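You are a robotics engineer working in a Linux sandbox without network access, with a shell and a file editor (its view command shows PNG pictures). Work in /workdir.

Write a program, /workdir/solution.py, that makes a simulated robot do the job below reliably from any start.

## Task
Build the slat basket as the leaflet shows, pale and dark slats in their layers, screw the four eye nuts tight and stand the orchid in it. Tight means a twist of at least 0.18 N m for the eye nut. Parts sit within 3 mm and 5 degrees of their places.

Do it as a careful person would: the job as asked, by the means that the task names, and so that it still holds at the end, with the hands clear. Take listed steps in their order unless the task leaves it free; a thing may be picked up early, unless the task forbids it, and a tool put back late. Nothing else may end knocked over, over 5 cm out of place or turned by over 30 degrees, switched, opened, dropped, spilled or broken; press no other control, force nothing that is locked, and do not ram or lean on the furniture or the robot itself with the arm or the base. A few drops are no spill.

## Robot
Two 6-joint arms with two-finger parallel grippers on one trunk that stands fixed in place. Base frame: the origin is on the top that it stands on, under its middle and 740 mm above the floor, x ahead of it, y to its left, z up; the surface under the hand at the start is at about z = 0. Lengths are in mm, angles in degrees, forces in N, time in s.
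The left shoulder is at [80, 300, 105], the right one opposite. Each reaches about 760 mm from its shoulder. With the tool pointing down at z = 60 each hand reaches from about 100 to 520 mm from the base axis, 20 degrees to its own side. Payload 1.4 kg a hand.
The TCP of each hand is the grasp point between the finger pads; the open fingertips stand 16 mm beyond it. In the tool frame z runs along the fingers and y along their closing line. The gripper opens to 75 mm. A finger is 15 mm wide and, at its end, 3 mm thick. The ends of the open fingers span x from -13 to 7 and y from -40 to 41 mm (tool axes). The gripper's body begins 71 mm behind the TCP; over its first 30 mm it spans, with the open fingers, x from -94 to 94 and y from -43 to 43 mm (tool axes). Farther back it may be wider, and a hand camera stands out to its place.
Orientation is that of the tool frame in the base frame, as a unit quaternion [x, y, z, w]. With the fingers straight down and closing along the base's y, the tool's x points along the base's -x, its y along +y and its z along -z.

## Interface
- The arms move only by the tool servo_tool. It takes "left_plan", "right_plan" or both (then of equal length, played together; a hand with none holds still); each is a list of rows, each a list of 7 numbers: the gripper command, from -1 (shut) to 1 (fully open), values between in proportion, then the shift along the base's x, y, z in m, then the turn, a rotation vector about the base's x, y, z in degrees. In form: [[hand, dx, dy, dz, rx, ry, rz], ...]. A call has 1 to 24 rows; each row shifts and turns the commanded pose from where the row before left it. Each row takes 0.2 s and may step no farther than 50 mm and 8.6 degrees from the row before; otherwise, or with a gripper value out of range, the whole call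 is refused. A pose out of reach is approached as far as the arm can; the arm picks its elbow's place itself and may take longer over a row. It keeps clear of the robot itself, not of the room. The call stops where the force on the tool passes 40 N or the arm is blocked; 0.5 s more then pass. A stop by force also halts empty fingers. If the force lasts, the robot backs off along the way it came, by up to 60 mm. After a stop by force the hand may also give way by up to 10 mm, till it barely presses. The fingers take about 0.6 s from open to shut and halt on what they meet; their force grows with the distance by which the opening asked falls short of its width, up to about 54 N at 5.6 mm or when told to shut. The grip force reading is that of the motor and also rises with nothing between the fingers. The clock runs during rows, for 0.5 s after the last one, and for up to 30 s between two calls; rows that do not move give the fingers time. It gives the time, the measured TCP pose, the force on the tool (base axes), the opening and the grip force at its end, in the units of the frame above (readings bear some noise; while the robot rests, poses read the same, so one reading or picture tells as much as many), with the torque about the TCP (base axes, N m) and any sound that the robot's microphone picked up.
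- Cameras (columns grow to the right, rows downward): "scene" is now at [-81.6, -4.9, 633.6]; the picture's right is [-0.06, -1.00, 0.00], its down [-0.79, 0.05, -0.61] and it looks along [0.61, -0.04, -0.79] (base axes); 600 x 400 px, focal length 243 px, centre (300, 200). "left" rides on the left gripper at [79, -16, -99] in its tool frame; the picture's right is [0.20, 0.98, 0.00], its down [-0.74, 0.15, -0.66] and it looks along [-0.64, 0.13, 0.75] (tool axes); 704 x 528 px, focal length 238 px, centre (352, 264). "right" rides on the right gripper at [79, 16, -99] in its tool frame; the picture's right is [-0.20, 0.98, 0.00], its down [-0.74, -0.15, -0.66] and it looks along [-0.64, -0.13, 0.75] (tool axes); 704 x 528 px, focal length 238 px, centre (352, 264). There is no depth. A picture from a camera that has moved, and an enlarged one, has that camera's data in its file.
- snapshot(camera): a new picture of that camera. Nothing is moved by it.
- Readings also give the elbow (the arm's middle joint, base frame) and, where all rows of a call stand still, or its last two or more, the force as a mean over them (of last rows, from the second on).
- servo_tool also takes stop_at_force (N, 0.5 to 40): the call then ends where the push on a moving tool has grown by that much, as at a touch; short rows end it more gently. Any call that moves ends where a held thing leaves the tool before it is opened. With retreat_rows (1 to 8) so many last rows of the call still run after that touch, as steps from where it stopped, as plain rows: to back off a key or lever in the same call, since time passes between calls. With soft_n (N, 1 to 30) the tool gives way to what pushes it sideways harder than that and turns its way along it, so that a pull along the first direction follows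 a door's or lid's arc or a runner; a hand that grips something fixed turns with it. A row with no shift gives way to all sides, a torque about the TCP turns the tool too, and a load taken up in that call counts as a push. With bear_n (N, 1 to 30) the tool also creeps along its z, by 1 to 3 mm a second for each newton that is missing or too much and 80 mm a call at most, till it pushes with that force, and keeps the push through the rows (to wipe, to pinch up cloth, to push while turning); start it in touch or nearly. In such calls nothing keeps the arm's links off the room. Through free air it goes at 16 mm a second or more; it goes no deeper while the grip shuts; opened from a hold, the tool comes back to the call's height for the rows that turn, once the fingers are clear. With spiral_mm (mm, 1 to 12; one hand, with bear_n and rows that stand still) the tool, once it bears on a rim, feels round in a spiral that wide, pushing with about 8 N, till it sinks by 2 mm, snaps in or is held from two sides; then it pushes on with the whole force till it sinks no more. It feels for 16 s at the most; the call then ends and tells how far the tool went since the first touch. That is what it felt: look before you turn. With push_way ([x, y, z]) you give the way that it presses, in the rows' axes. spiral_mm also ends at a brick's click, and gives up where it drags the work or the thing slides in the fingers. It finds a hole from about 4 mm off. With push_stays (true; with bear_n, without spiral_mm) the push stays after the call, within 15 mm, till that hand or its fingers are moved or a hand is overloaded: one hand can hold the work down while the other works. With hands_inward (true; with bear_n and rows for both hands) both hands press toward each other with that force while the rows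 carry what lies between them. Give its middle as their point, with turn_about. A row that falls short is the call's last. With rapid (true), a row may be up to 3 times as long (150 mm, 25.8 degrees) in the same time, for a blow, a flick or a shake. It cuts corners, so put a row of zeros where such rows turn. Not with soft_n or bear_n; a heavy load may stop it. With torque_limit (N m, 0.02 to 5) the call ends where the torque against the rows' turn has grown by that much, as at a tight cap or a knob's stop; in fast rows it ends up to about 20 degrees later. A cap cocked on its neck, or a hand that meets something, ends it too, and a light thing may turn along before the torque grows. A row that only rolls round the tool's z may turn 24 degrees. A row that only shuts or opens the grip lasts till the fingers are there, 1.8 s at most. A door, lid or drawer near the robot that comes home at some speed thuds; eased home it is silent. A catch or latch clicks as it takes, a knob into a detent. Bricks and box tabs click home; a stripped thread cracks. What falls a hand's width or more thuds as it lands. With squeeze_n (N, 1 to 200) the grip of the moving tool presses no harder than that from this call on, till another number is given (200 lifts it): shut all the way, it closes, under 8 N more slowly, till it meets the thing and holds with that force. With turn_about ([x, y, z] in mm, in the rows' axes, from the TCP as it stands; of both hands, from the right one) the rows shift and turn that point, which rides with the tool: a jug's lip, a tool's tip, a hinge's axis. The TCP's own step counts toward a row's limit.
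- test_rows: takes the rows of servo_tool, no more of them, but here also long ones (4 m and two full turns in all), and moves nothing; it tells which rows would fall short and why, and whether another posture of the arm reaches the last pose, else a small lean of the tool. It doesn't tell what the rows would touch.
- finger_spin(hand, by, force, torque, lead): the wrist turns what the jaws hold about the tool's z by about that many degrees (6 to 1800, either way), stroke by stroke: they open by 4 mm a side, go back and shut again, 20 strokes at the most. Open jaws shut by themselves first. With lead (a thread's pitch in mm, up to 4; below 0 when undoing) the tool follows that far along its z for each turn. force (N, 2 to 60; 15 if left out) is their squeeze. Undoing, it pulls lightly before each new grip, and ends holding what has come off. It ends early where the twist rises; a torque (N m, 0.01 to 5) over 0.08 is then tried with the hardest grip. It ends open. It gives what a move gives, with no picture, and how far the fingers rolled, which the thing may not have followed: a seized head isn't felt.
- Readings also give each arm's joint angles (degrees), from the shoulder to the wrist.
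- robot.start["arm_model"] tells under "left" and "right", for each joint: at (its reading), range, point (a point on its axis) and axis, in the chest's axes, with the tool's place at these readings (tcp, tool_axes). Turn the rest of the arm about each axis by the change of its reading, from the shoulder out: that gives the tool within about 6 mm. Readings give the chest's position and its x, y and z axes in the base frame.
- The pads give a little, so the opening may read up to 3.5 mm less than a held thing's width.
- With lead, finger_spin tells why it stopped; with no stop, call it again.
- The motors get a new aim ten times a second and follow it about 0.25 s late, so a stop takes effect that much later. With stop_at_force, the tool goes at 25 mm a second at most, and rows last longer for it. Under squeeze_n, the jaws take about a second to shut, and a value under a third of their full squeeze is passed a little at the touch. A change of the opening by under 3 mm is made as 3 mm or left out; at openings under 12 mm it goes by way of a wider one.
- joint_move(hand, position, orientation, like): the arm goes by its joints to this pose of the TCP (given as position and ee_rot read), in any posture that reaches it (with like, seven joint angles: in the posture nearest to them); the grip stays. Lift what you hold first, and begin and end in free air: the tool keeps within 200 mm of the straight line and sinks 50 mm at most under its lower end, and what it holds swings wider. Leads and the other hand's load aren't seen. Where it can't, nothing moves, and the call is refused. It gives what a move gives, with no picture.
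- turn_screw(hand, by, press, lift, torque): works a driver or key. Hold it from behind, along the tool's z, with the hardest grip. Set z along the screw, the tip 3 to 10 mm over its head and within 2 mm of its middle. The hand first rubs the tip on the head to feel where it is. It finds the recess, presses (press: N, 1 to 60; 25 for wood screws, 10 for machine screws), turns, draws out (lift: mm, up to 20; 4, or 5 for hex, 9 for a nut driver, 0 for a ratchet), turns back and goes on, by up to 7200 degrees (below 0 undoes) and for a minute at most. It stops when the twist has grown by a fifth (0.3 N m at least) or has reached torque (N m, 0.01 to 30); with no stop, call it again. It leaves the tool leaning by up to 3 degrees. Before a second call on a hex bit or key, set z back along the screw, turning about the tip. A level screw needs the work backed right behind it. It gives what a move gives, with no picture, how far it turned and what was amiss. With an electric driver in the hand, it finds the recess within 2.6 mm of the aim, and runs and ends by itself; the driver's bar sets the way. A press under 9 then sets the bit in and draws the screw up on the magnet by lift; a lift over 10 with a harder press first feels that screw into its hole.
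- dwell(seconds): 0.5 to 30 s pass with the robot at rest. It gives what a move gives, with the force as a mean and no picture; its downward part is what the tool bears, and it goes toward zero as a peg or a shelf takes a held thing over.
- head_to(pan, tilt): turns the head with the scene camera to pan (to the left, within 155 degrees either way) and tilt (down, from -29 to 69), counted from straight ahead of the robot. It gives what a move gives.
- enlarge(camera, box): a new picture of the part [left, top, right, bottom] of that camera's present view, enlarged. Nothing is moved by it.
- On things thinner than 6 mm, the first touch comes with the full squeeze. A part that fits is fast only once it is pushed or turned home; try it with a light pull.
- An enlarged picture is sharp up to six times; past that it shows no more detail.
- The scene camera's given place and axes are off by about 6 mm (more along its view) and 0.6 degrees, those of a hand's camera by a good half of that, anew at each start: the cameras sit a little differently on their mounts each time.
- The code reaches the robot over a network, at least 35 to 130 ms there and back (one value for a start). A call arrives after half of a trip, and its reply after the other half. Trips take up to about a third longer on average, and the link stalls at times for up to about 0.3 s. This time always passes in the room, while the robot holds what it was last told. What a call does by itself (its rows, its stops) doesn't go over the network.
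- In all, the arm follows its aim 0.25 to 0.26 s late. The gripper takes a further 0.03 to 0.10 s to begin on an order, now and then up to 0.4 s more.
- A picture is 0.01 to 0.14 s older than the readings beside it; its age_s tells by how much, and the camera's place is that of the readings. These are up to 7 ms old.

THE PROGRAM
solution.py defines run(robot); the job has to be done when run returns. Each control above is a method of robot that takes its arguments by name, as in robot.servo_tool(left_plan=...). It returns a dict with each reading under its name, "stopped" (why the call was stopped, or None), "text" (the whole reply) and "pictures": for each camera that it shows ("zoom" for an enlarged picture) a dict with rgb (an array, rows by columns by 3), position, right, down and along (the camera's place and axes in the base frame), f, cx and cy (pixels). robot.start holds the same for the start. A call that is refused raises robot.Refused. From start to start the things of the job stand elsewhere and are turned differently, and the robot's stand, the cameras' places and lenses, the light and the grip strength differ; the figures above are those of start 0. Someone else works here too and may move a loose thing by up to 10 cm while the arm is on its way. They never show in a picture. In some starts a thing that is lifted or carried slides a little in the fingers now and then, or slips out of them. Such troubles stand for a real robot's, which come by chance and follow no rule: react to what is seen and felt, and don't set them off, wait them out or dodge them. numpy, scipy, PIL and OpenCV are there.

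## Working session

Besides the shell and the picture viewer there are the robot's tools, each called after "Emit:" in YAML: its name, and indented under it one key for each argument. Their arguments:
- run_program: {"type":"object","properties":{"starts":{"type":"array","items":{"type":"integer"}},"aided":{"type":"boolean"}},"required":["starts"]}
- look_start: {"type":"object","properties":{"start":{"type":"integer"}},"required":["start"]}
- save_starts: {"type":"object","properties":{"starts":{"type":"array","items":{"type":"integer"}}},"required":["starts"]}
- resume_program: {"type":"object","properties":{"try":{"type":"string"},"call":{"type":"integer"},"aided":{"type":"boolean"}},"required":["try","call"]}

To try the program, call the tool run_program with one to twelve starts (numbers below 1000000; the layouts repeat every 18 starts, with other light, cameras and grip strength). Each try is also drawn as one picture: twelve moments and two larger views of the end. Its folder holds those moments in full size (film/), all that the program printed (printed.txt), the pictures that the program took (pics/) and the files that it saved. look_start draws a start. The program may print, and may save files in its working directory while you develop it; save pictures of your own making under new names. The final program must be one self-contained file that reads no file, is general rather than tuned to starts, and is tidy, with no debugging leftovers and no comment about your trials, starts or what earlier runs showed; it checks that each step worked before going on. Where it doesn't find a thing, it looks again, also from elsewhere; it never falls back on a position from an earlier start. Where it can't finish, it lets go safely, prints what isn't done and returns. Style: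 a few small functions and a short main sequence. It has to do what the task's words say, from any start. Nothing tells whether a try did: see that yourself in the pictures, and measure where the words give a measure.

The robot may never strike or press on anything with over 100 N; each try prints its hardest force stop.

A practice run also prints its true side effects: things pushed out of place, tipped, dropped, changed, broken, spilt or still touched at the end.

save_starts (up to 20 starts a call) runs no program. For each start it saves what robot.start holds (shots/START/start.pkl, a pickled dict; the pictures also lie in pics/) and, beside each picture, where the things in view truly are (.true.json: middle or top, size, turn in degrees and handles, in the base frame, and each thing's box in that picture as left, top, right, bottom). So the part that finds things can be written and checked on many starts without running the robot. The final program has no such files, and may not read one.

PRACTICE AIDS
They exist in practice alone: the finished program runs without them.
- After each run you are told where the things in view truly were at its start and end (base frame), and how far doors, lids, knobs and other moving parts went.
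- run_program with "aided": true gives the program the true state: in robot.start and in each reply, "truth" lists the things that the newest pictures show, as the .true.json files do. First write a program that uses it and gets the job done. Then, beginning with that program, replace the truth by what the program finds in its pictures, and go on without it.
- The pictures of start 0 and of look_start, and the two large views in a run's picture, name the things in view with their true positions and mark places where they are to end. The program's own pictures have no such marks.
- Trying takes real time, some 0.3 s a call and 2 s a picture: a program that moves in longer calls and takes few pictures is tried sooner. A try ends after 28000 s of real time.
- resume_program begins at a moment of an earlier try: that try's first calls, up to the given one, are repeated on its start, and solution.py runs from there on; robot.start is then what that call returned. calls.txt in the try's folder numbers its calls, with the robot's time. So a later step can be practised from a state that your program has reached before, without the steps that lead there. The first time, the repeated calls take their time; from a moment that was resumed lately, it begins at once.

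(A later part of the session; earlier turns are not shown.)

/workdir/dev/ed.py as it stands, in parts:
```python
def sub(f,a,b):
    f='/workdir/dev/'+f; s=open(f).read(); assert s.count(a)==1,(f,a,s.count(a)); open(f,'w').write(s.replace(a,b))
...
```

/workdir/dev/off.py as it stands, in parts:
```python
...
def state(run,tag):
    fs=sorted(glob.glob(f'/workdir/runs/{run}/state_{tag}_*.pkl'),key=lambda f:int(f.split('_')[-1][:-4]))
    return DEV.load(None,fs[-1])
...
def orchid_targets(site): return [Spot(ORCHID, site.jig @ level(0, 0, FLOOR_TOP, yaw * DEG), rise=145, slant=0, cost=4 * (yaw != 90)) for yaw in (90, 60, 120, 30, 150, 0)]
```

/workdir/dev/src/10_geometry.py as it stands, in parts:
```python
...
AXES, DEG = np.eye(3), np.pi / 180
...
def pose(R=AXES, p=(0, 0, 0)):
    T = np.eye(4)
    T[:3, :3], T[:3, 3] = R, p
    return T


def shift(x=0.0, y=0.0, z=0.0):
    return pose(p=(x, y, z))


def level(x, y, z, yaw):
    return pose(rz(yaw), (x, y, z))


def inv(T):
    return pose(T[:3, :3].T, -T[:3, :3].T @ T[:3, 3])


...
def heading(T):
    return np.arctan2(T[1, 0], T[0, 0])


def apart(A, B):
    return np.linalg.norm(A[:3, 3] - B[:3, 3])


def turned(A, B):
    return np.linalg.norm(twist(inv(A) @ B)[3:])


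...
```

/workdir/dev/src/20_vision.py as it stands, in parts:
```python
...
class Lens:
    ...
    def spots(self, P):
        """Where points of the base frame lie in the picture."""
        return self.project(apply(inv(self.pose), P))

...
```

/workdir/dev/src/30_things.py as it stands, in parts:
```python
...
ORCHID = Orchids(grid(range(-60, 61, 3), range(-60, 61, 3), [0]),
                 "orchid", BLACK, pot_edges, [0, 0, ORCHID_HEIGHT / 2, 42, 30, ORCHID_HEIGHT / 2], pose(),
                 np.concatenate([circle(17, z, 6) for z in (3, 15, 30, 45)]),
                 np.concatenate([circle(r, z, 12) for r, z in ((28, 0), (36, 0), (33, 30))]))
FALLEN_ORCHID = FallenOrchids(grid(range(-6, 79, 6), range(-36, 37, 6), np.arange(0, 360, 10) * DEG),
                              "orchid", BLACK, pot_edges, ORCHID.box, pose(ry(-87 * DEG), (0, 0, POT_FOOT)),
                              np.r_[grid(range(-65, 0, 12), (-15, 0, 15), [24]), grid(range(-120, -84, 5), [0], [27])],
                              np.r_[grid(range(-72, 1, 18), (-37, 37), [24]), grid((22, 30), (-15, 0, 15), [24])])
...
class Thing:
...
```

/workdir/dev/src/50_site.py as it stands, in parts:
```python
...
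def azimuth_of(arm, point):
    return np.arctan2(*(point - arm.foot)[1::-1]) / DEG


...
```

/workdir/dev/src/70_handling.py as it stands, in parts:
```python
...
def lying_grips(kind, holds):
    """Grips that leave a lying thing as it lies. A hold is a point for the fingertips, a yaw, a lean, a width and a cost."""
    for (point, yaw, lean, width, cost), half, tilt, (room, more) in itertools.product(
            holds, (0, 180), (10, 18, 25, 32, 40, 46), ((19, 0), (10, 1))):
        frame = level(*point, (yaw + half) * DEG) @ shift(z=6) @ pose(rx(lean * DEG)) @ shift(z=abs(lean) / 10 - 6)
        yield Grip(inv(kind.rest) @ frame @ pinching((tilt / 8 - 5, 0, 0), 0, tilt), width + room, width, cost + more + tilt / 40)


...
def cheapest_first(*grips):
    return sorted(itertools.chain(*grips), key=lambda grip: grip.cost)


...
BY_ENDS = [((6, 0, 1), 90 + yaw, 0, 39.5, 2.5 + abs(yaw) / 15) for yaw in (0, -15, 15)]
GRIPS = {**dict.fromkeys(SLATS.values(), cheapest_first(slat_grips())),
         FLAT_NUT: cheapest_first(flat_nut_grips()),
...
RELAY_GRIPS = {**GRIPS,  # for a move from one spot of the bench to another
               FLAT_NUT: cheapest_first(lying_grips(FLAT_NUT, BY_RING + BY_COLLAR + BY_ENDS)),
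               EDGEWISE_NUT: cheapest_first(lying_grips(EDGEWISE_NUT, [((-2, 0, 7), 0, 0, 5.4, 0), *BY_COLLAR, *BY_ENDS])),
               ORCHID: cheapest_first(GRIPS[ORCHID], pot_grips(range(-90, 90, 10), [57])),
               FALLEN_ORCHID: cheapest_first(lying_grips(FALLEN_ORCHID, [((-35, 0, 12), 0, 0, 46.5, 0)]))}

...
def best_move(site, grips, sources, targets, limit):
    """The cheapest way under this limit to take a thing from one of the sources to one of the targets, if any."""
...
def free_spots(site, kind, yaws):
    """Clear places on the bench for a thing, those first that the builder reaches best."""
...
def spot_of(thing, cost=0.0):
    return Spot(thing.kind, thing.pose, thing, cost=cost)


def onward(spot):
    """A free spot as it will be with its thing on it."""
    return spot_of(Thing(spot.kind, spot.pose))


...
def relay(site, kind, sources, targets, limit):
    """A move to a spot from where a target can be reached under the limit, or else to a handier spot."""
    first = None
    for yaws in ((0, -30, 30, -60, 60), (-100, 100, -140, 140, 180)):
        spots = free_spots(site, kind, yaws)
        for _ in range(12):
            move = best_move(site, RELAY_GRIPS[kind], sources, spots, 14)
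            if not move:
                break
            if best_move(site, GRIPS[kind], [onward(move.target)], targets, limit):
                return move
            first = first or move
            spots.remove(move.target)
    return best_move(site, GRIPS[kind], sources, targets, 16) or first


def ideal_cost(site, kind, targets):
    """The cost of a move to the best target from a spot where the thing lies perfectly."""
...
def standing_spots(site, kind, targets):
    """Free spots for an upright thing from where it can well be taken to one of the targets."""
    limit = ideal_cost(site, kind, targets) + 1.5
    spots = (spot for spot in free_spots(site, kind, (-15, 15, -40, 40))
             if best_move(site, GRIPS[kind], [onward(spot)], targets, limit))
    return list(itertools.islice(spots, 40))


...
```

```bash
cd /workdir/dev; cat off.py go.py s.sh mk.py ed.py; wc -l devlib.py; ls /workdir /workdir/runs 2>/dev/null | head -60
```

```text
"""offline helpers"""
import sys; sys.path.insert(0,'/workdir/dev')
import mk, glob, json, time
from PIL import Image
exec(mk.lib())
from data import log, pics
from mont import mont
def R(run): return run if '_' in str(run) else os.path.basename(glob.glob(f'/workdir/runs/{int(run):03d}_*')[0])
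def state(run,tag):
    fs=sorted(glob.glob(f'/workdir/runs/{run}/state_{tag}_*.pkl'),key=lambda f:int(f.split('_')[-1][:-4]))
    return DEV.load(None,fs[-1])
def each_view(run,ns=None):
    L=log(run);notes={n:kw for n,name,kw,r in L if name=='note:view'}
    for n,c,z,p,r in pics(run):
        if n in notes and (ns is None or n in ns):
            k=notes[n];p['rgb']=np.array(Image.open(p['file']).convert('RGB'));v=View(p,k['pose'],k['tint']);v.n=n;v.tool=k['tool'];v.hand=k['hand'];v.width=k['width']
            for hull in hand_hulls(k['width']): v.hide(apply(k['tool'],hull),k['margin'])
            yield v
def views(run,ns=None): return {v.n:v for v in each_view(run,ns)}
def survey_views(run):
    K=[kw for n,name,kw,r in log(run) if name in ('note:views','note:survey')];H={n:h for k in K for n,h in zip(k['ns'],k['hidden'])}
    for v in each_view(run,H):
        v.hidden=np.unpackbits(H[v.n]).reshape(v.hidden.shape);yield v
def truth(i):
    T={}
    for f in glob.glob(f'/workdir/shots/{i%18}/pics/*.true.json'):
        for t in json.load(open(f))['things']: T[(t['name'],tuple(t['centre']))]=t
    return list(T.values())
def overlay(v,items=(),s=1,gamma=.75,hid=True):
    im=cv2.resize((255*(v.rgb/255)**gamma).astype(np.uint8),None,fx=s,fy=s,interpolation=cv2.INTER_CUBIC)
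    if hid: cv2.drawContours(im,cv2.findContours(cv2.resize(v.hidden,None,fx=s,fy=s),cv2.RETR_LIST,cv2.CHAIN_APPROX_NONE)[0],-1,(0,200,255),1)
    for T,edges in items:
        X=inv(v.pose)@T;rims=edges(v,X)[0]
        for u,w in v.project(apply(X,rims[:,0])): cv2.circle(im,(int(((u+.5)*s-.5)*8),int(((w+.5)*s-.5)*8)),7,(255,0,255),-1,cv2.LINE_AA,3)
    return im
def mapimg(site,s=2):
    im=np.zeros(MAP_SIZE+(3,),np.uint8);im[site.seen>0]=(130,130,130);im[site.bare>0]=(100,120,100);im[site.bare>.3*site.seen]=(70,110,80);im[site.room[0]<0]=(200,60,60);im[site.room[1]<0]=(230,130,60)
    out=(site.walls-MAP[...,:2]@WALL_WAYS.T).min(-1)<0;im[out]=im[out]//2+np.array([0,0,100],np.uint8)
    im=cv2.resize(im,None,fx=s,fy=s,interpolation=cv2.INTER_NEAREST)
    col={'pale slat':(255,255,0),'dark slat':(255,120,0),'eye nut':(0,255,255),'orchid':(255,0,255)}
    def box(T,b,c): cv2.polylines(im,[cv2.convexHull((((apply(T,corners(b))[:,:2]-MAP_CORNER)/CELL+.5)*s)[:,::-1].astype(np.int32))],True,c,1)
    for t in site.things: box(t.pose,t.kind.box,col[t.kind.name])
    box(site.jig,JIG_BOXES[0],(255,255,255))
    return np.ascontiguousarray(im[::-1,::-1])
def compare(site,i):
    out=[]
    for t in truth(i):
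        c=[x for x in site.things if x.kind.name in t['name']]
        if not c: out.append(('MISS',t['name']));continue
        x=min(c,key=lambda x:np.linalg.norm(apply(x.pose,x.kind.box[:3])[:2]-t['centre'][:2]));out.append(np.linalg.norm(apply(x.pose,x.kind.box[:3])[:2]-t['centre'][:2]).round(1).item())
    return out
def drawnut(v,T,s=1,im=None):
    im=overlay(v,s=s) if im is None else im;ring=circle(1,0,48)[:,[0,2,1]]
    for P in (ring*14,ring*8,circle(9,-15,40),circle(9,-25,40)):
        cv2.polylines(im,[((v.spots(apply(T,P))+.5)*s*8-4).astype(np.int32)],True,(255,0,255),1,cv2.LINE_AA,3)
    return im
def state_before(run,n):
    fs=[f for f in glob.glob(f'/workdir/runs/{run}/state_*.pkl') if int(f.split('_')[-1][:-4])<=n]
    return DEV.load(None,max(fs,key=lambda f:int(f.split('_')[-1][:-4])))
def label(im,t): cv2.putText(im,str(t),(5,22),0,.7,(255,255,0),2); return im
import re
def said(run):
    for l in open(f'/workdir/runs/{run}/say.txt'):
        m=re.match(r'\[(\d+) \S+ \S+\] (.*)',l)
        if m: yield int(m[1]),m[2]
def nums(s): return [float(x) for x in re.findall(r'-?\d+\.?\d*(?:e-?\d+)?',s)]
def vec(s): return [np.array(nums(x)) for x in re.findall(r'\[([^\[\]]*)\]',s)]
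def carries(run):
    "per held slat: kind, nominal seat, measured seat, call of measure, [(call of sight, jig twist, basket twist)], probes, target"
    out=[];cur=None
    for n,l in said(run):
        if l.startswith('move'):
            mv=l;cur=None
        if l.startswith(' held') and 'slat' in mv and mv.endswith('True'):
            xz=vec(mv)[2]
            tilt=nums(mv.split(']')[-1])[0]
            g=min(GRIPS[SLATS[PALE]],key=lambda g:np.abs(g.tool[[0,2],3]-xz).sum()+.01*g.cost)
            cur=dict(kind=SLATS[PALE if 'pale' in mv else DARK],nominal=inv(g.tool),n=n,sights=[],probes=[],target=vec(mv)[1],hand=mv.split()[3],share=nums(l)[0])
            cur['seat']=cur['nominal']@(nudge(vec(l)[0]*[1,1,1,DEG,DEG,DEG]) if cur['share']>.4 else np.eye(4));out.append(cur)
        if cur and l.startswith(' sight'): cur['sights'].append((n,*[v*[1,1,1,DEG,DEG,DEG] for v in vec(l)]))
        if cur and l.startswith(' probe'): cur['probes'].append((n,vec(l)[0],nums(l.split(']')[1])[0]))
        if l.startswith((' down','TROUBLE')): cur=None
    return out
def show(m): return m and f"{DEV.name(m.source.kind)} {m.arm.hand} cost {m.cost:.1f} ({m.take.cost:.1f},{m.give.cost:.1f}) {m.source.pose[:2,3].round()} -> {DEV.name(m.target.kind)} {m.target.pose[:3,3].round()} w {m.grip.width} tilt {np.arccos(-m.take.end[2,2])/DEG:.0f}/{np.arccos(-m.give.end[2,2])/DEG:.0f}"
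def dry(site,kind,targets,n=5):
    for _ in range(n):
        t=time.time()
        try: m=plan(site,kind,targets)
        except Mishap as e: print('  MISHAP',e,round(time.time()-t)); return False
        print('  ',round(time.time()-t),'s',show(m),flush=True)
        if m.target in targets: return True
        site.things.remove(m.source.thing); site.things.append(Thing(m.target.kind,m.target.pose))
def orchid_targets(site): return [Spot(ORCHID, site.jig @ level(0, 0, FLOOR_TOP, yaw * DEG), rise=145, slant=0, cost=4 * (yaw != 90)) for yaw in (90, 60, 120, 30, 150, 0)]
"""go.py STATE CALL < body : dev build that resumes from a saved state"""
import sys,glob,textwrap,mk,os
st=glob.glob(sys.argv[1]);assert len(st)==1,st;st=os.path.abspath(st[0]);n=int(sys.argv[2]) if len(sys.argv)>2 else int(st.split('_')[-1][:-4])
s=mk.source()+open(mk.here+'/devlib.py').read()+f'''
def run(robot):
    robot = DEV.wrap(robot); DEV.n = {n}; site = DEV.load(robot, {st!r}); L, R = site.arms
    try:
{textwrap.indent(sys.stdin.read(),8*' ')}
    except Exception:
        say(traceback.format_exc()); print(traceback.format_exc()[-400:])
'''
compile(s,'solution.py','exec');open('/workdir/solution.py','w').write(s);print('resume at',n)
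#!/bin/bash
# s.sh RUN [pattern to drop]
cut -c1-${W:-200} /workdir/runs/$(printf %03d $((10#$1)))_start${S:-*}/say.txt | grep -Ev "${2:-arrive|settle| sight|stroke.*False}"
"""mk.py [main.py | --final | --lib]: build solution.py"""
import sys,glob,re,os
here=os.path.dirname(os.path.abspath(__file__))
def source(with_main=True):
    return ''.join(open(f).read() for f in sorted(glob.glob(here+'/src/*.py')) if with_main or 'main' not in f)
def lib(): return source(False)+open(here+'/devlib.py').read()
if __name__=='__main__':
    a=sys.argv[1] if len(sys.argv)>1 else ''
    if a=='--final': s=''.join(l for l in source().splitlines(True) if not l.rstrip().endswith('#DBG'))
    else: s=source()+open(here+'/devlib.py').read()+(open(a).read() if a else '')
    compile(s,'solution.py','exec');open('/workdir/solution.py','w').write(s);print(len(s.splitlines()),'lines')
def sub(f,a,b):
    f='/workdir/dev/'+f; s=open(f).read(); assert s.count(a)==1,(f,a,s.count(a)); open(f,'w').write(s.replace(a,b))
def span(f,a,b,new):
    "replace from the start of a to the start of b (or the end)"
    f='/workdir/dev/'+f; s=open(f).read(); assert s.count(a)==1,(f,a,s.count(a)); i=s.index(a); j=s.index(b,i+1) if b else len(s); open(f,'w').write(s[:i]+new+s[j:])
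59 devlib.py
/workdir:
dev
pics
runs
shots
solution.py
start0

/workdir/runs:
002_start1
003_start0
004_start2
005_start0
006_start0
006_start18
006_start7
007_start0
008_start0
009_start0
010_start0
011_start2
011_start4
011_start7
012_start0
012_start13
012_start2
012_start4
012_start7
012_start8
013_start1
013_start10
013_start11
013_start12
013_start14
013_start15
013_start16
013_start17
013_start3
013_start5
013_start6
013_start9
014_start0
015_start0
016_start0
017_start0
018_start0
019_start0
020_start0
021_start0
022_start0
023_start0
024_start0
025_start0
026_start0
027_start0
028_start0
029_start0
030_start0
031_start0
032_start19
```

```bash
cd /workdir/dev; cat devlib.py; cat src/20_vision.py; ls /workdir/runs | tail -40 | tr '\n' ' '; df -h /workdir | tail -1
```

```text
import pickle, time as _time, os, traceback
np.set_printoptions(precision=2, suppress=True, linewidth=200)
class Dev:
    """development recorder"""
    n = 0; pics = 0; t = 0.0; f = None
    def wrap(self, robot):
        self._r = robot; self.start = robot.start; self.Refused = robot.Refused
        self.f = open('log.pkl', 'wb'); self.put('start', {}, robot.start); self.out = open('say.txt', 'w'); self.t0 = _time.time()
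        return self
    def put(self, name, kw, r):
        d = {k: v for k, v in r.items() if k != 'pictures'}
        d['pictures'] = {c: {k: v for k, v in p.items() if k != 'rgb'} for c, p in r.get('pictures', {}).items()}
        self.t = r.get('time', self.t)
        if self.f: pickle.dump((self.n, name, kw, d), self.f); self.f.flush()
    def view(self, arm, view):
        view.n = self.n
        self.put('note:view', dict(hand=arm.hand, pose=view.pose, tool=arm.where(), tint=arm.tint, width=float(arm.value('width')), margin=arm.mask_margin), {})
    def name(self, k): return {UPRIGHT_NUT: 'upright', EDGEWISE_NUT: 'edgewise', FALLEN_ORCHID: 'fallen'}.get(k, k.name)
    def note(self, name, **kw): self.put('note:' + name, kw, {})
    def tips(self, arm, bright, found):
        im = np.repeat(np.clip(bright, 0, 255)[..., None], 3, 2).astype(np.uint8)
        for p in found: cv2.circle(im, tuple(np.round(p).astype(int).tolist()), 2, (0, 0, 255), -1)
        cv2.imwrite(f'tips_{arm.hand}.jpg', im)
    def keep(self, name, views): self.note(name, ns=[v.n for v in views], hidden=[np.packbits(v.hidden) for v in views])
    def save(self, site, tag):
        nm = self.name
        def thing(t): return (nm(t.kind), t.pose, t.score, t.failures)
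        d = {k: v for k, v in site.__dict__.items() if k not in ('arms', 'calibration', 'things', 'built', 'dice', 'move', 'robot')}
        d['things'] = [thing(t) for t in site.things]; d['built'] = [(nm(k), T) for k, T in site.built]
        d['arms'] = [{k: (v if k != 'held' or v is None else (nm(v[0]), v[1])) for k, v in a.__dict__.items() if k != 'robot'} for a in site.arms]
        for a in d['arms']: a['reply'] = {k: v for k, v in a['reply'].items() if k != 'pictures'}; a['picture'] = dict(a['picture'], rgb=a['picture']['rgb'].shape)
        d['jig'] = site.jig; d['sights'] = [(a.hand, *r) for a, *r in site.calibration.sights]
        import gzip; pickle.dump(d, gzip.open(f'state_{tag}_{self.n}.pkl', 'wb', 1)); say('saved', tag, self.n)
    def load(self, robot, path):
        import gzip; d = pickle.load(gzip.open(path, 'rb')); kinds = {self.name(k): k for k in KINDS}
        site = Site.__new__(Site); site.arms = []; site.robot = robot; site.move = None
        for a in d.pop('arms'):
            arm = Arm.__new__(Arm); arm.__dict__.update(dict(sent=a['aim'], parked=PARKED, held_width=0.0), **a); arm.robot = robot; arm.picture['rgb'] = np.zeros(arm.picture['rgb'], np.uint8); site.arms.append(arm)
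            if arm.held: arm.held = (kinds[arm.held[0]], arm.held[1])
        by = {a.hand: a for a in site.arms}
        site.calibration = Calibration(site.arms); site.calibration.jig = d.pop('jig'); site.calibration.sights = [(by[h], *r) for h, *r in d.pop('sights')]
        site.things = []
        for k, T, s, f in d.pop('things'): site.things.append(Thing(kinds[k], T, s)); site.things[-1].failures = f
        site.built = [(kinds[k], T) for k, T in d.pop('built')]; site.dice = np.random.default_rng(1); site.__dict__.update(d)
        return site
    def __getattr__(self, name):
        if name.startswith('_') or name == 'out': raise AttributeError(name)
        fn = getattr(self._r, name)
        def call(**kw):
            self.n += 1
            r = fn(**kw); self.put(name, kw, r); return r
        return call
DEV = Dev()
def say(*a):
    s = ' '.join(str(round(float(x), 2)) if isinstance(x, (float, np.floating)) else str(x) for x in a)
    if hasattr(DEV, 'out'): print(f'[{DEV.n} {DEV.t:.0f}s {_time.time() - DEV.t0:.0f}r]', s, file=DEV.out, flush=True)
    else: print(s)


# ---------------------------------------------------------------- pictures

TABLE, PALE, DARK, GREY, LEAF, BLACK, SHADE, LIGHT, ANY = range(9)
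HUES = np.array([[0.0, 0.0], [0.29, 0.22], [0.45, 0.15], [0.11, -0.12], [-0.2, 0.6]], np.float32)


def chroma(rgb, blur=0.8):
    light = np.log(cv2.GaussianBlur(rgb.astype(np.float32), (0, 0), blur) + 4)
    return light[..., :2] - light[..., 1:]


def table_hue(rgb):
    """The hue of the table, which is the greenest large thing under a hand."""
    hue = chroma(rgb, 1.5)[:220].reshape(-1, 2)
    return np.median(hue[hue[:, 0] < np.percentile(hue[:, 0], 30) + 0.04], axis=0)


def given_pose(picture):
    axes = Rot.from_matrix(np.array([picture["right"], picture["down"], picture["along"]]).T)
    return pose(axes.as_matrix(), picture["position"])


def pixels(image, uv):
    flat = uv.reshape(-1, uv.shape[-2], 2).astype(np.float32)
    out = cv2.remap(image, flat[..., 0], flat[..., 1], cv2.INTER_LINEAR, borderMode=cv2.BORDER_REPLICATE)
    return out.reshape(uv.shape[:-1] + image.shape[2:])


class Lens:
    """A camera at its pose, and the parts of its picture that are hidden."""

    def __init__(self, picture, camera):
        self.f, self.centre = picture["f"], np.array([picture["cx"], picture["cy"]]) - 0.5
        self.pose, self.hidden = camera, np.zeros(picture["rgb"].shape[:2], np.uint8)

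    def project(self, P):
        return self.f * P[..., :2] / np.maximum(P[..., 2:], 1.0) + self.centre

    def spots(self, P):
        """Where points of the base frame lie in the picture."""
        return self.project(apply(inv(self.pose), P))

    def rays(self, uv):
        return np.concatenate([(uv - self.centre) / self.f, np.ones_like(uv[..., :1])], -1)

    def ground(self, uv, z):
        """Where the rays of these pixels come down to the height z."""
        rays = self.rays(np.asarray(uv, float)) @ self.pose[:3, :3].T
        return self.pose[:3, 3] + rays * (z - self.pose[2, 3]) / np.minimum(rays[..., 2:], -1e-3)

    def shows(self, uv, border=3):
        h, w = self.hidden.shape
        u, v = np.moveaxis(np.round(np.clip(uv, -1, 9999)).astype(int), -1, 0)
        inside = (u >= border) & (v >= border) & (u < w - border) & (v < h - border)
        return inside & (self.hidden[v.clip(0, h - 1), u.clip(0, w - 1)] == 0)

    def hide(self, points, margin=1.0):
        """Leave out what the hull of these points covers, widened by a margin (mm)."""
        P = apply(inv(self.pose), points)
        P = P[P[:, 2] > 5]
        if len(P) > 2:
            hull = cv2.convexHull(np.clip(self.project(P), -9999, 9999).astype(np.int32))
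            cv2.fillConvexPoly(self.hidden, hull, 1)
            cv2.polylines(self.hidden, [hull], True, 1, int(min(2 * margin * self.f / P[:, 2].mean(), 200)) + 3)


class View(Lens):
    """A picture, with each pixel's likeness to the table, the two woods, grey things, leaves and black mesh, and its shade."""

    def __init__(self, picture, camera, tint):
        super().__init__(picture, camera)
        self.rgb = picture["rgb"].astype(np.float32)
        hue = chroma(self.rgb) - tint
        far = np.stack([((hue[..., 0] - a) / 0.06) ** 2 + ((hue[..., 1] - b) / 0.09) ** 2 for a, b in HUES])
        like = np.exp(-0.5 * np.minimum(far - far.min(0), 40)).astype(np.float32)
        like, light = like / like.sum(0), self.rgb.mean(-1)
        table = np.median(np.append(light[like[TABLE] > 0.7], 90))
        mesh = cv2.GaussianBlur(cv2.morphologyEx(light, cv2.MORPH_OPEN, np.ones((5, 5))), (0, 0), 0.8) / table
        red = np.clip((self.rgb[..., 0] - self.rgb[..., 1]) / table / 0.08 - 0.5, 0, 1)
        black, shade = np.clip((0.54 - mesh) / 0.2, 0, 1) * (1 - red) * (1 - like[LEAF]), -np.log(self.rgb[..., 0] + 8)
        self.like = np.dstack([*like, black, shade]).astype(np.float32)

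    def lens(self):
        """The view without its picture, which takes much room."""
        lens = Lens({"f": self.f, "cx": 0, "cy": 0, "rgb": self.rgb}, self.pose)
        lens.centre, lens.hidden = self.centre, self.hidden
        return lens

    def tone(self, tone, uv):
        return pixels(self.like[..., tone], uv)


# ---------------------------------------------------------------- outlines
# A rim is a point on a body's outline, the outline's direction there and the way out of the body.

BEVEL = 1.0


def first_hit(boxes, eye, rays):
    """For each ray, the run to the first box (rows: middle, half size, tone) and that box's tone."""
    rays = np.where(np.abs(rays) < 1e-9, 1e-9, rays)[:, None]
    a, b = (boxes[:, :3] - boxes[:, 3:6] - eye) / rays, (boxes[:, :3] + boxes[:, 3:6] - eye) / rays
    near, far = np.minimum(a, b).max(-1), np.maximum(a, b).min(-1)
    near = np.where((near < far) & (far > 0), near, np.inf)
    run = near.min(1)
    return run, np.where(np.isfinite(run), boxes[near.argmin(1), 6], TABLE).astype(int)


def rounded(core, way, hint, radius, eye):
    """The rims where the line of sight grazes a round edge about these core points."""
    out = unit(np.cross(way, core - eye))
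    out = out * np.where((out * hint).sum(-1, keepdims=True) < 0, -1, 1)
    return np.stack([core + radius * out, np.broadcast_to(way, core.shape), out], 1)


def box_rims(box, eye, step, thin):
    """A box's outline, but for the edges behind a face that is seen under a thinner angle than this."""
    middle, half = box[:3], box[3:6] - BEVEL
    beyond = {(axis, sign): sign * (eye[axis] - middle[axis]) - half[axis] for axis in range(3) for sign in (-1, 1)}
    out, far = [np.zeros((0, 3, 3))], np.linalg.norm(eye - middle)
    for (axis, i, j), si, sj in itertools.product(itertools.permutations(range(3)), (-1, 1), (-1, 1)):
        if beyond[i, si] > 0 >= beyond[j, sj] and (j != 2 or 2 * half[j] * beyond[i, si] > thin * far ** 2):
            t = np.linspace(1.5 - half[axis], half[axis] - 1.5, max(3, int(2 * half[axis] / step)))
            corner = si * AXES[i] + sj * AXES[j]
            out.append(rounded(middle + corner * half + t[:, None] * AXES[axis], AXES[axis], corner, BEVEL, eye))
    return np.concatenate(out)


def cone_rims(foot, top, radii, eye, count):
    """The two sides of an upright cylinder or slim cone."""
    core, side = np.linspace(foot, top, count), np.cross(AXES[2], np.subtract(foot, eye))
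    return np.concatenate([rounded(core, AXES[2], s * side, np.linspace(*radii, count)[:, None], eye) for s in (-1, 1)])


def end_rims(radius, z, up, eye, count=36):
    """The round edge of a body's upper (up = 1) or lower (-1) end, where it is part of the outline."""
    out, core = circle(1, 0, count), circle(radius, z, count)
    keep = (((eye - core) * out).sum(1) > 0) != (up * (eye[2] - z) > 0)
    return rounded(core, np.cross(AXES[2], out), out + up * AXES[2], 0, eye)[keep]


def normals(view, X, rims):
    """Rims of a body at X (camera frame): their places, their pixels and their outward ways in the picture."""
    P = apply(X, rims[:, 0])
    uv = view.project(P)
    along, outward = (view.project(P + 0.1 * rims[:, k] @ X[:3, :3].T) - uv for k in (1, 2))
    n = unit(along[:, ::-1] * [1, -1])
    return P, uv, n * np.sign((n * outward).sum(1, keepdims=True))


def outline(view, X, boxes, posts=(), step=4.0, first=0):
    """The visible rims of boxes (from the first on) and grey posts at X, with the tones inside and outside of them."""
    eye = inv(X)[:3, 3]
    parts = [(box_rims(box, eye, step, 4.0 / view.f), box[6]) for box in boxes[first:]]
    parts += [(cone_rims(foot, top, (radius, radius), eye, 7), GREY) for foot, top, radius in posts]
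    rims = np.concatenate([r for r, _ in parts])
    inner = np.concatenate([np.full(len(r), tone, int) for r, tone in parts])
    P, uv, n = normals(view, X, rims)
    keep = (P[:, 2] > 20) & view.shows(uv) & (first_hit(boxes, eye, rims[:, 0] + 0.6 * rims[:, 2] - eye)[0] > 0.99)
    outer = [first_hit(boxes, eye, view.rays(uv + (s + 0.5 * view.f / P[:, 2:]) * n) @ X[:3, :3])[1] for s in (0.5, 3.0)]
    keep &= (outer[0] == outer[1]) & (outer[0] != inner)
    return rims[keep], inner[keep], outer[0][keep]


def plain_outline(view, X, rims, tone, outer=ANY):
    P = apply(X, rims[:, 0])
    keep = (P[:, 2] > 20) & view.shows(view.project(P))
    return rims[keep], np.full(keep.sum(), tone), np.broadcast_to(outer, len(rims))[keep]


def contrast(view, uv, n, inner, outer, offsets):
    """How well each rim's two tones meet at these offsets along its normal, from 0 to 1."""
    def tones(steps):
        return sum(pixels(view.like, uv[:, None] + (offsets + s)[:, None] * n[:, None]) for s in steps) / len(steps)

    within, beyond, rows = tones((-1.2, -2.4)), tones((1.2, 2.4)), np.arange(len(uv))
    darker = (beyond - within)[..., SHADE] / 0.25
    other = np.select([outer[:, None] == each for each in (ANY, SHADE, LIGHT)],
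                      [1 - beyond[rows, :, inner], darker.clip(0, 1), (-darker).clip(0, 1)],
                      beyond[rows, :, np.minimum(outer, GREY)])
    return within[rows, :, inner] * other


def match(view, uv, n, inner, outer, reach):
    """The offset of the picture's edge from each rim, and a weight for it."""
    offsets, near = np.arange(-reach, reach + 0.01, 0.5), np.arange(-2.5, 2.51, 0.25)
    good = contrast(view, uv, n, inner, outer, offsets)
    rough = offsets[(good * np.exp(-0.5 * (offsets / reach) ** 2)).argmax(1)]
    line = uv[:, None] + (rough[:, None] + near)[..., None] * n[:, None]
    change = pixels(view.rgb, line + 0.7 * n[:, None]) - pixels(view.rgb, line - 0.7 * n[:, None])
    on_table = (outer == TABLE) | (outer == ANY) & (view.tone(TABLE, line[:, -1]) > 0.5)
    slope = np.where((on_table & (inner < GREY))[:, None], change[..., 1] - change[..., 0], np.linalg.norm(change, axis=-1))
    slope = np.maximum(slope - 0.55 * slope.max(1, keepdims=True), 0) + 1e-9
    offset = rough + (slope * near).sum(1) / slope.sum(1)
    return offset, good.max(1) * (good.max(1) > 0.25) * view.shows(uv + offset[:, None] * n)


class Fit:
    """A body moved from a guess till its edges lie on the picture's.

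    prior is the information on the guess in the body's frame. Gives the pose, the information
    that the picture added, the number of rims in view and the share of them that was found."""

    def __init__(self, view, guess, edges, prior, reaches=(8, 4, 2)):
        start = X = inv(view.pose) @ guess
        self.gained, self.share, self.count = np.zeros((6, 6)), 0.0, 0
        for reach in reaches:
            rims, inner, outer = edges(view, X)
            if len(rims) < 8:
                self.share = 0.0
                break
            _, uv, n = normals(view, X, rims)
            offset, weight = match(view, uv, n, inner, outer, reach)
            for scale in reach * np.array([0.7, 0.4, 0.3, 0.3]):
                P = apply(X, rims[:, 0])
                miss = offset + ((uv - view.project(P)) * n).sum(1)
                g = view.f / P[:, 2:] * np.c_[n, -(n * P[:, :2]).sum(1) / P[:, 2]] @ X[:3, :3]
                J, w = np.c_[g, np.cross(rims[:, 0], g)], weight / (1 + (miss / scale) ** 2) ** 2
                self.gained = J.T @ (w[:, None] * J)
                X = X @ nudge(np.linalg.solve(self.gained + prior, J.T @ (w * miss) - prior @ twist(inv(start) @ X)))
            self.share, self.count = np.mean((weight > 0) & (np.abs(miss) < 0.75 * reach)), len(rims)
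        self.seen, self.pose = X, view.pose @ X


def best_fit(view, guesses, edges, prior, reaches=(8, 4, 2)):
    return max((Fit(view, guess, edges, prior, reaches) for guess in guesses), key=lambda fit: fit.share)


def slide(view, guess, edges, reach):
    """Swing a body about the camera by up to reach pixels, to where its outline falls best on the picture."""
    X = inv(view.pose) @ guess
    rims, inner, outer = edges(view, X)
    if len(rims) < 8:
        return guess
    some = slice(None, None, len(rims) // 250 + 1)
    _, uv, n = normals(view, X, rims[some])
    moves, rows = grid(*2 * [np.arange(-reach, reach + 1, 2.0)]), np.arange(len(uv))
    soft = cv2.GaussianBlur(view.like, (0, 0), 1.5)
    own = pixels(soft, (uv - 3 * n)[:, None] + moves)[rows, :, inner[some]]
    other = pixels(soft, (uv + 3 * n)[:, None] + moves)[rows, :, np.minimum(outer[some], GREY)]
    a, b = unit(view.rays(uv.mean(0) + np.array([[0, 0], moves[(own * other).sum(0).argmax()]])))
    return view.pose @ nudge(np.r_[0, 0, 0, np.cross(a, b)]) @ X
028_start0 029_start0 030_start0 031_start0 032_start19 032_start20 032_start21 032_start22 032_start23 032_start24 033_start19 034_start25 034_start26 034_start27 034_start28 034_start29 034_start30 034_start31 034_start32 034_start33 034_start34 035_start35 035_start37 035_start40 035_start43 035_start47 035_start48 035_start49 036_start50 036_start51 036_start52 036_start53 036_start54 036_start61 036_start62 036_start63 036_start64 036_start65 036_start66 036_start67 /dev/vda        252G  7.2G   74G   9% /
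```

```bash
cd /workdir/dev; ls /workdir/runs/036_start50/state_* | tr '\n' ' '; ls /tmp/*.py | tail -20; S=50 W=170 ./s.sh 36 | tail -32
```

```text
/workdir/runs/036_start50/state_-1_8.pkl /workdir/runs/036_start50/state_0_139.pkl /workdir/runs/036_start50/state_10_390.pkl /workdir/runs/036_start50/state_11_431.pkl /workdir/runs/036_start50/state_12_459.pkl /workdir/runs/036_start50/state_13_480.pkl /workdir/runs/036_start50/state_14_578.pkl /workdir/runs/036_start50/state_15_717.pkl /workdir/runs/036_start50/state_16_877.pkl /workdir/runs/036_start50/state_17_1153.pkl /workdir/runs/036_start50/state_18_1617.pkl /workdir/runs/036_start50/state_1_160.pkl /workdir/runs/036_start50/state_2_183.pkl /workdir/runs/036_start50/state_3_205.pkl /workdir/runs/036_start50/state_4_229.pkl /workdir/runs/036_start50/state_5_250.pkl /workdir/runs/036_start50/state_6_271.pkl /workdir/runs/036_start50/state_7_294.pkl /workdir/runs/036_start50/state_8_317.pkl /workdir/runs/036_start50/state_9_366.pkl /workdir/runs/036_start50/state_trouble_1162.pkl /workdir/runs/036_start50/state_trouble_1255.pkl /workdir/runs/036_start50/state_trouble_1346.pkl /workdir/runs/036_start50/state_trouble_1628.pkl /workdir/runs/036_start50/state_trouble_1687.pkl /workdir/runs/036_start50/state_trouble_1743.pkl /workdir/runs/036_start50/state_trouble_1801.pkl /workdir/runs/036_start50/state_trouble_1883.pkl /workdir/runs/036_start50/state_trouble_1950.pkl /workdir/runs/036_start50/state_trouble_497.pkl /workdir/runs/036_start50/state_trouble_904.pkl /tmp/e2.py
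/tmp/f.py
/tmp/held.py
/tmp/held2.py
/tmp/held3.py
/tmp/lying.py
/tmp/m.py
/tmp/main.py
/tmp/o1.py
/tmp/o10.py
/tmp/o2.py
/tmp/o3.py
/tmp/o4.py
/tmp/o5.py
/tmp/o6.py
/tmp/o7.py
/tmp/o8.py
/tmp/o9.py
/tmp/t.py
/tmp/tri.py
    return step(site, *args) if len(site.built) == done else None
           ~~~~^^^^^^^^^^^^^
  File "solution.py", line 1921, in stand_orchid
    move = fetch(site, ORCHID, [Spot(ORCHID, site.jig @ level(0, 0, FLOOR_TOP, yaw * DEG), rise=145, slant=0, cost=4 * (yaw != 90))
                                for yaw in (90, 60, 120, 30, 150, 0)])
  File "solution.py", line 1684, in fetch
    raise Mishap(f"no {kind.name} could be fetched")
<run_path>.Mishap: no orchid could be fetched

[1883 4028s 4848r] saved trouble 1883
[1940 4104s 4899r] move orchid left 12.89 [663.09 433.97] [202.71 -23.5    0.  ] [-1.11 71.97] 57.0 50.5 False
[1943 4116s 4905r]   seen []
[1943 4116s 4906r] move orchid left 13.05 [663.09 433.97] [ 307.02 -305.94    0.  ] [-4.12 71.97] 57.0 50.5 False
[1945 4122s 4910r]   seen []
[1945 4122s 4911r] move orchid left 13.01 [663.09 433.97] [202.71 -23.5    0.  ] [-1.11 71.97] 57.0 50.5 False
[1948 4130s 4915r]   seen []
[1948 4130s 4916r] move orchid left 13.73 [663.09 433.97] [ 307.02 -305.94    0.  ] [-3.21 71.97] 57.0 50.5 False
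[1950 4136s 4918r]   seen []
[1950 4136s 4920r] TROUBLE no orchid can be gripped Traceback (most recent call last):
  File "solution.py", line 1988, in attempt
    return step(site, *args) if len(site.built) == done else None
           ~~~~^^^^^^^^^^^^^
  File "solution.py", line 1921, in stand_orchid
    move = fetch(site, ORCHID, [Spot(ORCHID, site.jig @ level(0, 0, FLOOR_TOP, yaw * DEG), rise=145, slant=0, cost=4 * (yaw != 90))
                                for yaw in (90, 60, 120, 30, 150, 0)])
  File "solution.py", line 1678, in fetch
    move = plan(site, kind, targets)
  File "solution.py", line 1572, in plan
    raise Mishap(f"no {kind.name} can be gripped")
<run_path>.Mishap: no orchid can be gripped

[1950 4136s 4920r] saved trouble 1950
```

```bash
cd /workdir/dev; ls -t /tmp/*.py | head -4; cat $(ls -t /tmp/*.py | head -1); echo ------; cat $(ls -t /tmp/*.py | head -2 | tail -1)
```

```text
/tmp/a.py
/tmp/e2.py
/tmp/e.py
/tmp/t.py
import sys; sys.path.insert(0,'/workdir/dev'); from off import *
s=state('036_start50','18'); s.things=[]; arm=s.arms[1]
for kind in (FALLEN_ORCHID,EDGEWISE_NUT):
  up=ORCHID if kind is FALLEN_ORCHID else UPRIGHT_NUT
  goals=[Spot(up,level(360,-320,0,y*DEG)@up.rest) for y in (-15,15,-40,40)]
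  print('give',[round(min(g.cost+t.way(s,arm,g).cost for t in goals),1) for g in GRIPS[kind]])
  for r in (260,340,450):
    row=[];row2=[]
    for yaw in range(-180,180,30):
        t=Thing(kind,level(60,-300,0,-20*DEG)@level(r,0,0,yaw*DEG)@shift(50*(kind is FALLEN_ORCHID))@kind.rest); sp=spot_of(t)
        m=best_move(s,GRIPS[kind],[sp],goals,20); row.append(m and round(m.cost,1))
        row2.append(round(min(g.cost+sp.way(s,arm,g).cost for g in RELAY_GRIPS[kind]),1))
    print(r,*row,'|',*row2)
t=Thing(FALLEN_ORCHID,level(492,-468,0,72*DEG)@shift(72)@FALLEN_ORCHID.rest); sp=spot_of(t)
for g in RELAY_GRIPS[FALLEN_ORCHID][:12]:
    T=t.pose@g.tool; q=arm.ik(T); print((q/DEG).round(),round(arm.leeway(arm.ik(sp.above(T))),1),round(sp.clearance(s,arm,T,g.opening),1))
------
from ed import *
sub('src/30_things.py','''        return T, score + cover / 3
''','''        score += cover / 3
        return T, score * (score > WELL_SEEN)
''')
sub('src/30_things.py','''WELL_SEEN, POORLY_SEEN = 0.55, 0.3  # scores of sightings
''','')
sub('src/30_things.py','''POT_HEIGHT, ORCHID_HEIGHT = 22.3, 23.5, 72.0, 146.0
''','''POT_HEIGHT, ORCHID_HEIGHT = 22.3, 23.5, 72.0, 146.0
WELL_SEEN, POORLY_SEEN = 0.55, 0.3  # scores of sightings
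''')
```

```bash
cd /workdir/dev; cat > /tmp/e.py <<'E'
from ed import *
f='src/70_handling.py'
sub(f,'''               FALLEN_ORCHID: cheapest_first(lying_grips(FALLEN_ORCHID, [((-35, 0, 12), 0, 0, 46.5, 0)]))}''',
'''               FALLEN_ORCHID: cheapest_first(lying_grips(FALLEN_ORCHID, BY_POT))}''')
sub(f,'''GRIPS = {**dict.fromkeys(''','''BY_POT = [((-35, 0, 12 + abs(lean) / 5), 0, lean, 46.5, abs(lean) / 15) for lean in (0, -12, 12, -22, 22)]
GRIPS = {**dict.fromkeys(''')
sub(f,'''        for _ in range(12):
            move = best_move(site, RELAY_GRIPS[kind], sources, spots, 14)''','''        for tried in range(12):
            move = best_move(site, RELAY_GRIPS[kind], sources, spots, 14)''')
sub(f,'''            spots.remove(move.target)
''','''            spots = [spot for spot in spots if apart(spot.pose, move.target.pose) > 20 * tried
                     or turned(spot.pose, move.target.pose) > 20 * DEG]
''')
E
PYTHONPATH=. python3 /tmp/e.py
cat > /tmp/a.py <<'E'
import sys; sys.path.insert(0,'/workdir/dev'); from off import *
for x,y,yaw in ((492,-468,72),(400,-420,-20),(420,-420,160),(330,200,30)):
    s=state('036_start50','18'); print(x,y,yaw)
    s.things=[Thing(FALLEN_ORCHID,level(x,y,0,yaw*DEG)@shift(72)@FALLEN_ORCHID.rest)]
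    dry(s,ORCHID,orchid_targets(s))
E
time python3 /tmp/a.py
```

```text
492 -468 72
   17 s fallen right cost 1.4 (0.2,0.1) [ 514. -400.] -> fallen [ 367. -308.   22.] w 46.5 tilt 16/16
   11 s fallen right cost 3.4 (0.0,3.1) [ 367. -308.] -> fallen [203. -24.  22.] w 46.5 tilt 10/10
   14 s fallen right cost 1.1 (0.7,0.1) [203. -24.] -> fallen [ 367. -308.   22.] w 46.5 tilt 10/10
   11 s fallen right cost 3.4 (0.0,3.1) [ 367. -308.] -> fallen [203. -24.  22.] w 46.5 tilt 10/10
   14 s fallen right cost 1.1 (0.7,0.1) [203. -24.] -> fallen [ 367. -308.   22.] w 46.5 tilt 10/10
400 -420 -20
   14 s fallen right cost 1.4 (0.0,1.2) [ 468. -445.] -> fallen [ 333. -346.   22.] w 46.5 tilt 10/10
   8 s fallen right cost 1.2 (0.6,0.6) [ 333. -346.] -> orchid [ 336. -433.    0.] w 50.5 tilt 37/50
   0 s orchid right cost 1.9 (0.1,0.6) [ 336. -433.] -> orchid [ 386. -103.   36.] w 50.5 tilt 35/35
420 -420 160
   17 s fallen right cost 3.7 (0.0,3.5) [ 352. -395.] -> fallen [ 255. -394.   22.] w 46.5 tilt 10/10
   10 s fallen right cost 1.4 (0.1,0.6) [ 255. -394.] -> orchid [ 336. -433.    0.] w 50.5 tilt 32/55
   0 s orchid right cost 1.8 (0.0,0.6) [ 336. -433.] -> orchid [ 386. -103.   36.] w 50.5 tilt 35/35
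330 200 30
   19 s fallen right cost 1.2 (0.0,0.2) [392. 236.] -> fallen [ 397. -309.   22.] w 46.5 tilt 40/40
   12 s fallen right cost 3.4 (0.0,3.1) [ 397. -309.] -> fallen [203. -24.  22.] w 46.5 tilt 10/10
   16 s fallen right cost 1.1 (0.7,0.1) [203. -24.] -> fallen [ 367. -308.   22.] w 46.5 tilt 10/10
   11 s fallen right cost 3.4 (0.0,3.1) [ 367. -308.] -> fallen [203. -24.  22.] w 46.5 tilt 10/10
   16 s fallen right cost 1.1 (0.7,0.1) [203. -24.] -> fallen [ 367. -308.   22.] w 46.5 tilt 10/10
real	3m10.110s
user	3m7.817s
sys	0m0.144s
```

```bash
cd /workdir/dev; cat > /tmp/a.py <<'E'
import sys; sys.path.insert(0,'/workdir/dev'); from off import *
s=state('036_start50','18'); arm=s.builder
t=Thing(FALLEN_ORCHID,level(367,-308,0,-1*DEG)@FALLEN_ORCHID.rest); s.things=[t]
tg=orchid_targets(s); t0=time.time(); goals=standing_spots(s,ORCHID,tg); print(len(goals),time.time()-t0)
ideal=ideal_cost(s,FALLEN_ORCHID,goals); print(ideal); src=spot_of(t)
sp=free_spots(s,FALLEN_ORCHID,(0, -30, 30, -60, 60)); print(len(sp),time.time()-t0)
for p in sp[::3]:
    m=best_move(s,GRIPS[FALLEN_ORCHID],[onward(p)],goals,20); r=best_move(s,RELAY_GRIPS[FALLEN_ORCHID],[src],[p],20)
    az=azimuth_of(arm,p.pose[:3,3])
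    print(round(az),round(np.linalg.norm(p.pose[:2,3]-arm.foot[:2])),round(heading(p.pose@inv(FALLEN_ORCHID.rest))/DEG-az),round(p.cost,1),m and round(m.cost,1),r and round(r.cost,1),end=' | ')
print(time.time()-t0)
E
time python3 /tmp/a.py
```

```text
40 8.115729808807373
0.6165160289689908
285 8.693456411361694
-34 310 0 0.4 None 0.7 | -50 310 0 0.6 None 0.9 | -50 340 0 0.7 None 1.0 | -66 310 0 0.8 None 1.0 | 70 310 0 0.8 None 1.1 | -74 310 0 0.8 None 1.1 | -66 340 0 0.9 None 1.1 | -42 370 0 0.9 None 1.2 | -26 340 30 1.0 None 1.2 | -42 310 30 1.0 None 1.3 | -58 370 0 1.1 None 1.3 | -42 340 -30 1.1 None 1.4 | -66 370 0 1.2 None 1.4 | -58 310 30 1.2 None 1.5 | -50 340 -30 1.2 None 1.5 | 62 370 0 1.2 None 1.5 | 54 310 -30 1.2 3.6 1.5 | -66 310 -30 1.3 3.6 1.5 | -58 340 30 1.3 None 1.6 | 70 310 30 1.3 None 1.6 | 54 310 0 1.3 None 1.8 | -66 340 -30 1.4 None 1.6 | -26 310 0 1.4 None 1.6 | 78 310 30 1.4 None 1.7 | 70 340 30 1.4 None 1.7 | -42 370 -30 1.4 None 1.7 | -74 340 -30 1.4 None 1.7 | -34 430 0 1.4 None 1.7 | -58 280 -30 1.5 3.2 1.8 | 78 340 30 1.5 None 1.8 | 70 400 0 1.5 None 1.8 | -42 310 60 1.5 0.8 1.9 | -34 340 60 1.5 0.8 1.9 | -58 370 -30 1.6 None 1.9 | -50 310 -60 1.6 3.4 2.0 | -10 370 60 1.6 0.8 2.0 | -18 280 60 1.6 0.8 2.0 | 62 370 -30 1.6 4.1 1.9 | 54 310 -60 1.6 1.4 2.0 | -66 370 -30 1.7 None 1.9 | -18 370 60 1.7 0.8 2.0 | 78 280 30 1.7 1.8 2.0 | 70 370 30 1.7 None 2.0 | -42 400 30 1.7 None 2.0 | 54 250 30 1.7 None 2.0 | -66 310 -60 1.8 0.8 2.1 | -58 340 60 1.8 0.8 2.1 | -50 400 -30 1.8 None 2.1 | -42 280 60 1.8 0.8 2.2 | -74 310 -60 1.8 0.8 2.2 | -26 430 30 1.9 None 2.1 | -58 400 -30 1.9 None 2.2 | 78 430 0 1.9 None 2.1 | -82 370 -30 1.9 None 2.2 | -50 280 -60 1.9 None 2.3 | -82 310 -60 1.9 0.8 2.3 | 62 400 -30 1.9 2.5 2.2 | 54 280 -60 1.9 1.4 2.3 | 46 250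 30 1.9 None 2.2 | -58 280 -60 2.0 1.4 2.4 | 46 220 30 2.0 None 3.1 | 70 400 30 2.0 None 2.3 | -42 430 -30 2.0 None 2.3 | -66 280 -60 2.1 0.8 2.4 | -58 370 60 2.1 0.8 2.4 | -26 400 -60 2.1 None 2.5 | -50 430 30 2.1 None 2.4 | -74 280 -60 2.1 0.8 2.5 | -66 370 -60 2.2 0.8 2.5 | 78 280 60 2.2 None 2.6 | -10 430 60 2.2 0.9 2.7 | -82 280 -60 2.2 0.8 2.6 | 62 430 -30 2.2 1.8 2.5 | -18 430 -60 2.3 1.5 2.7 | -50 400 -60 2.3 0.9 2.7 | -74 370 -60 2.3 0.8 2.7 | 30 220 -60 2.3 0.8 2.9 | -26 430 -60 2.4 1.6 2.8 | 38 220 -60 2.4 1.3 2.8 | 78 370 60 2.4 None 2.8 | 62 400 -60 2.4 1.4 2.8 | -34 430 -60 2.4 0.9 2.9 | 78 250 60 2.5 None 2.9 | -42 430 -60 2.5 0.9 3.0 | -50 430 -60 2.6 0.9 3.1 | 62 220 60 2.7 None 3.0 | 62 430 -60 2.7 1.3 3.2 | 78 220 60 2.8 1.5 3.2 | -66 400 -60 2.8 0.9 3.2 | 78 430 60 3.0 None 3.4 | 54 430 -60 3.1 0.9 3.5 | -74 400 -30 3.2 None 3.7 | -50 430 60 3.3 0.9 3.8 | 62 250 60 3.4 None 3.8 | -18 220 60 3.5 0.8 3.9 | 11.645662307739258
real	0m12.482s
user	0m12.308s
sys	0m0.089s
```

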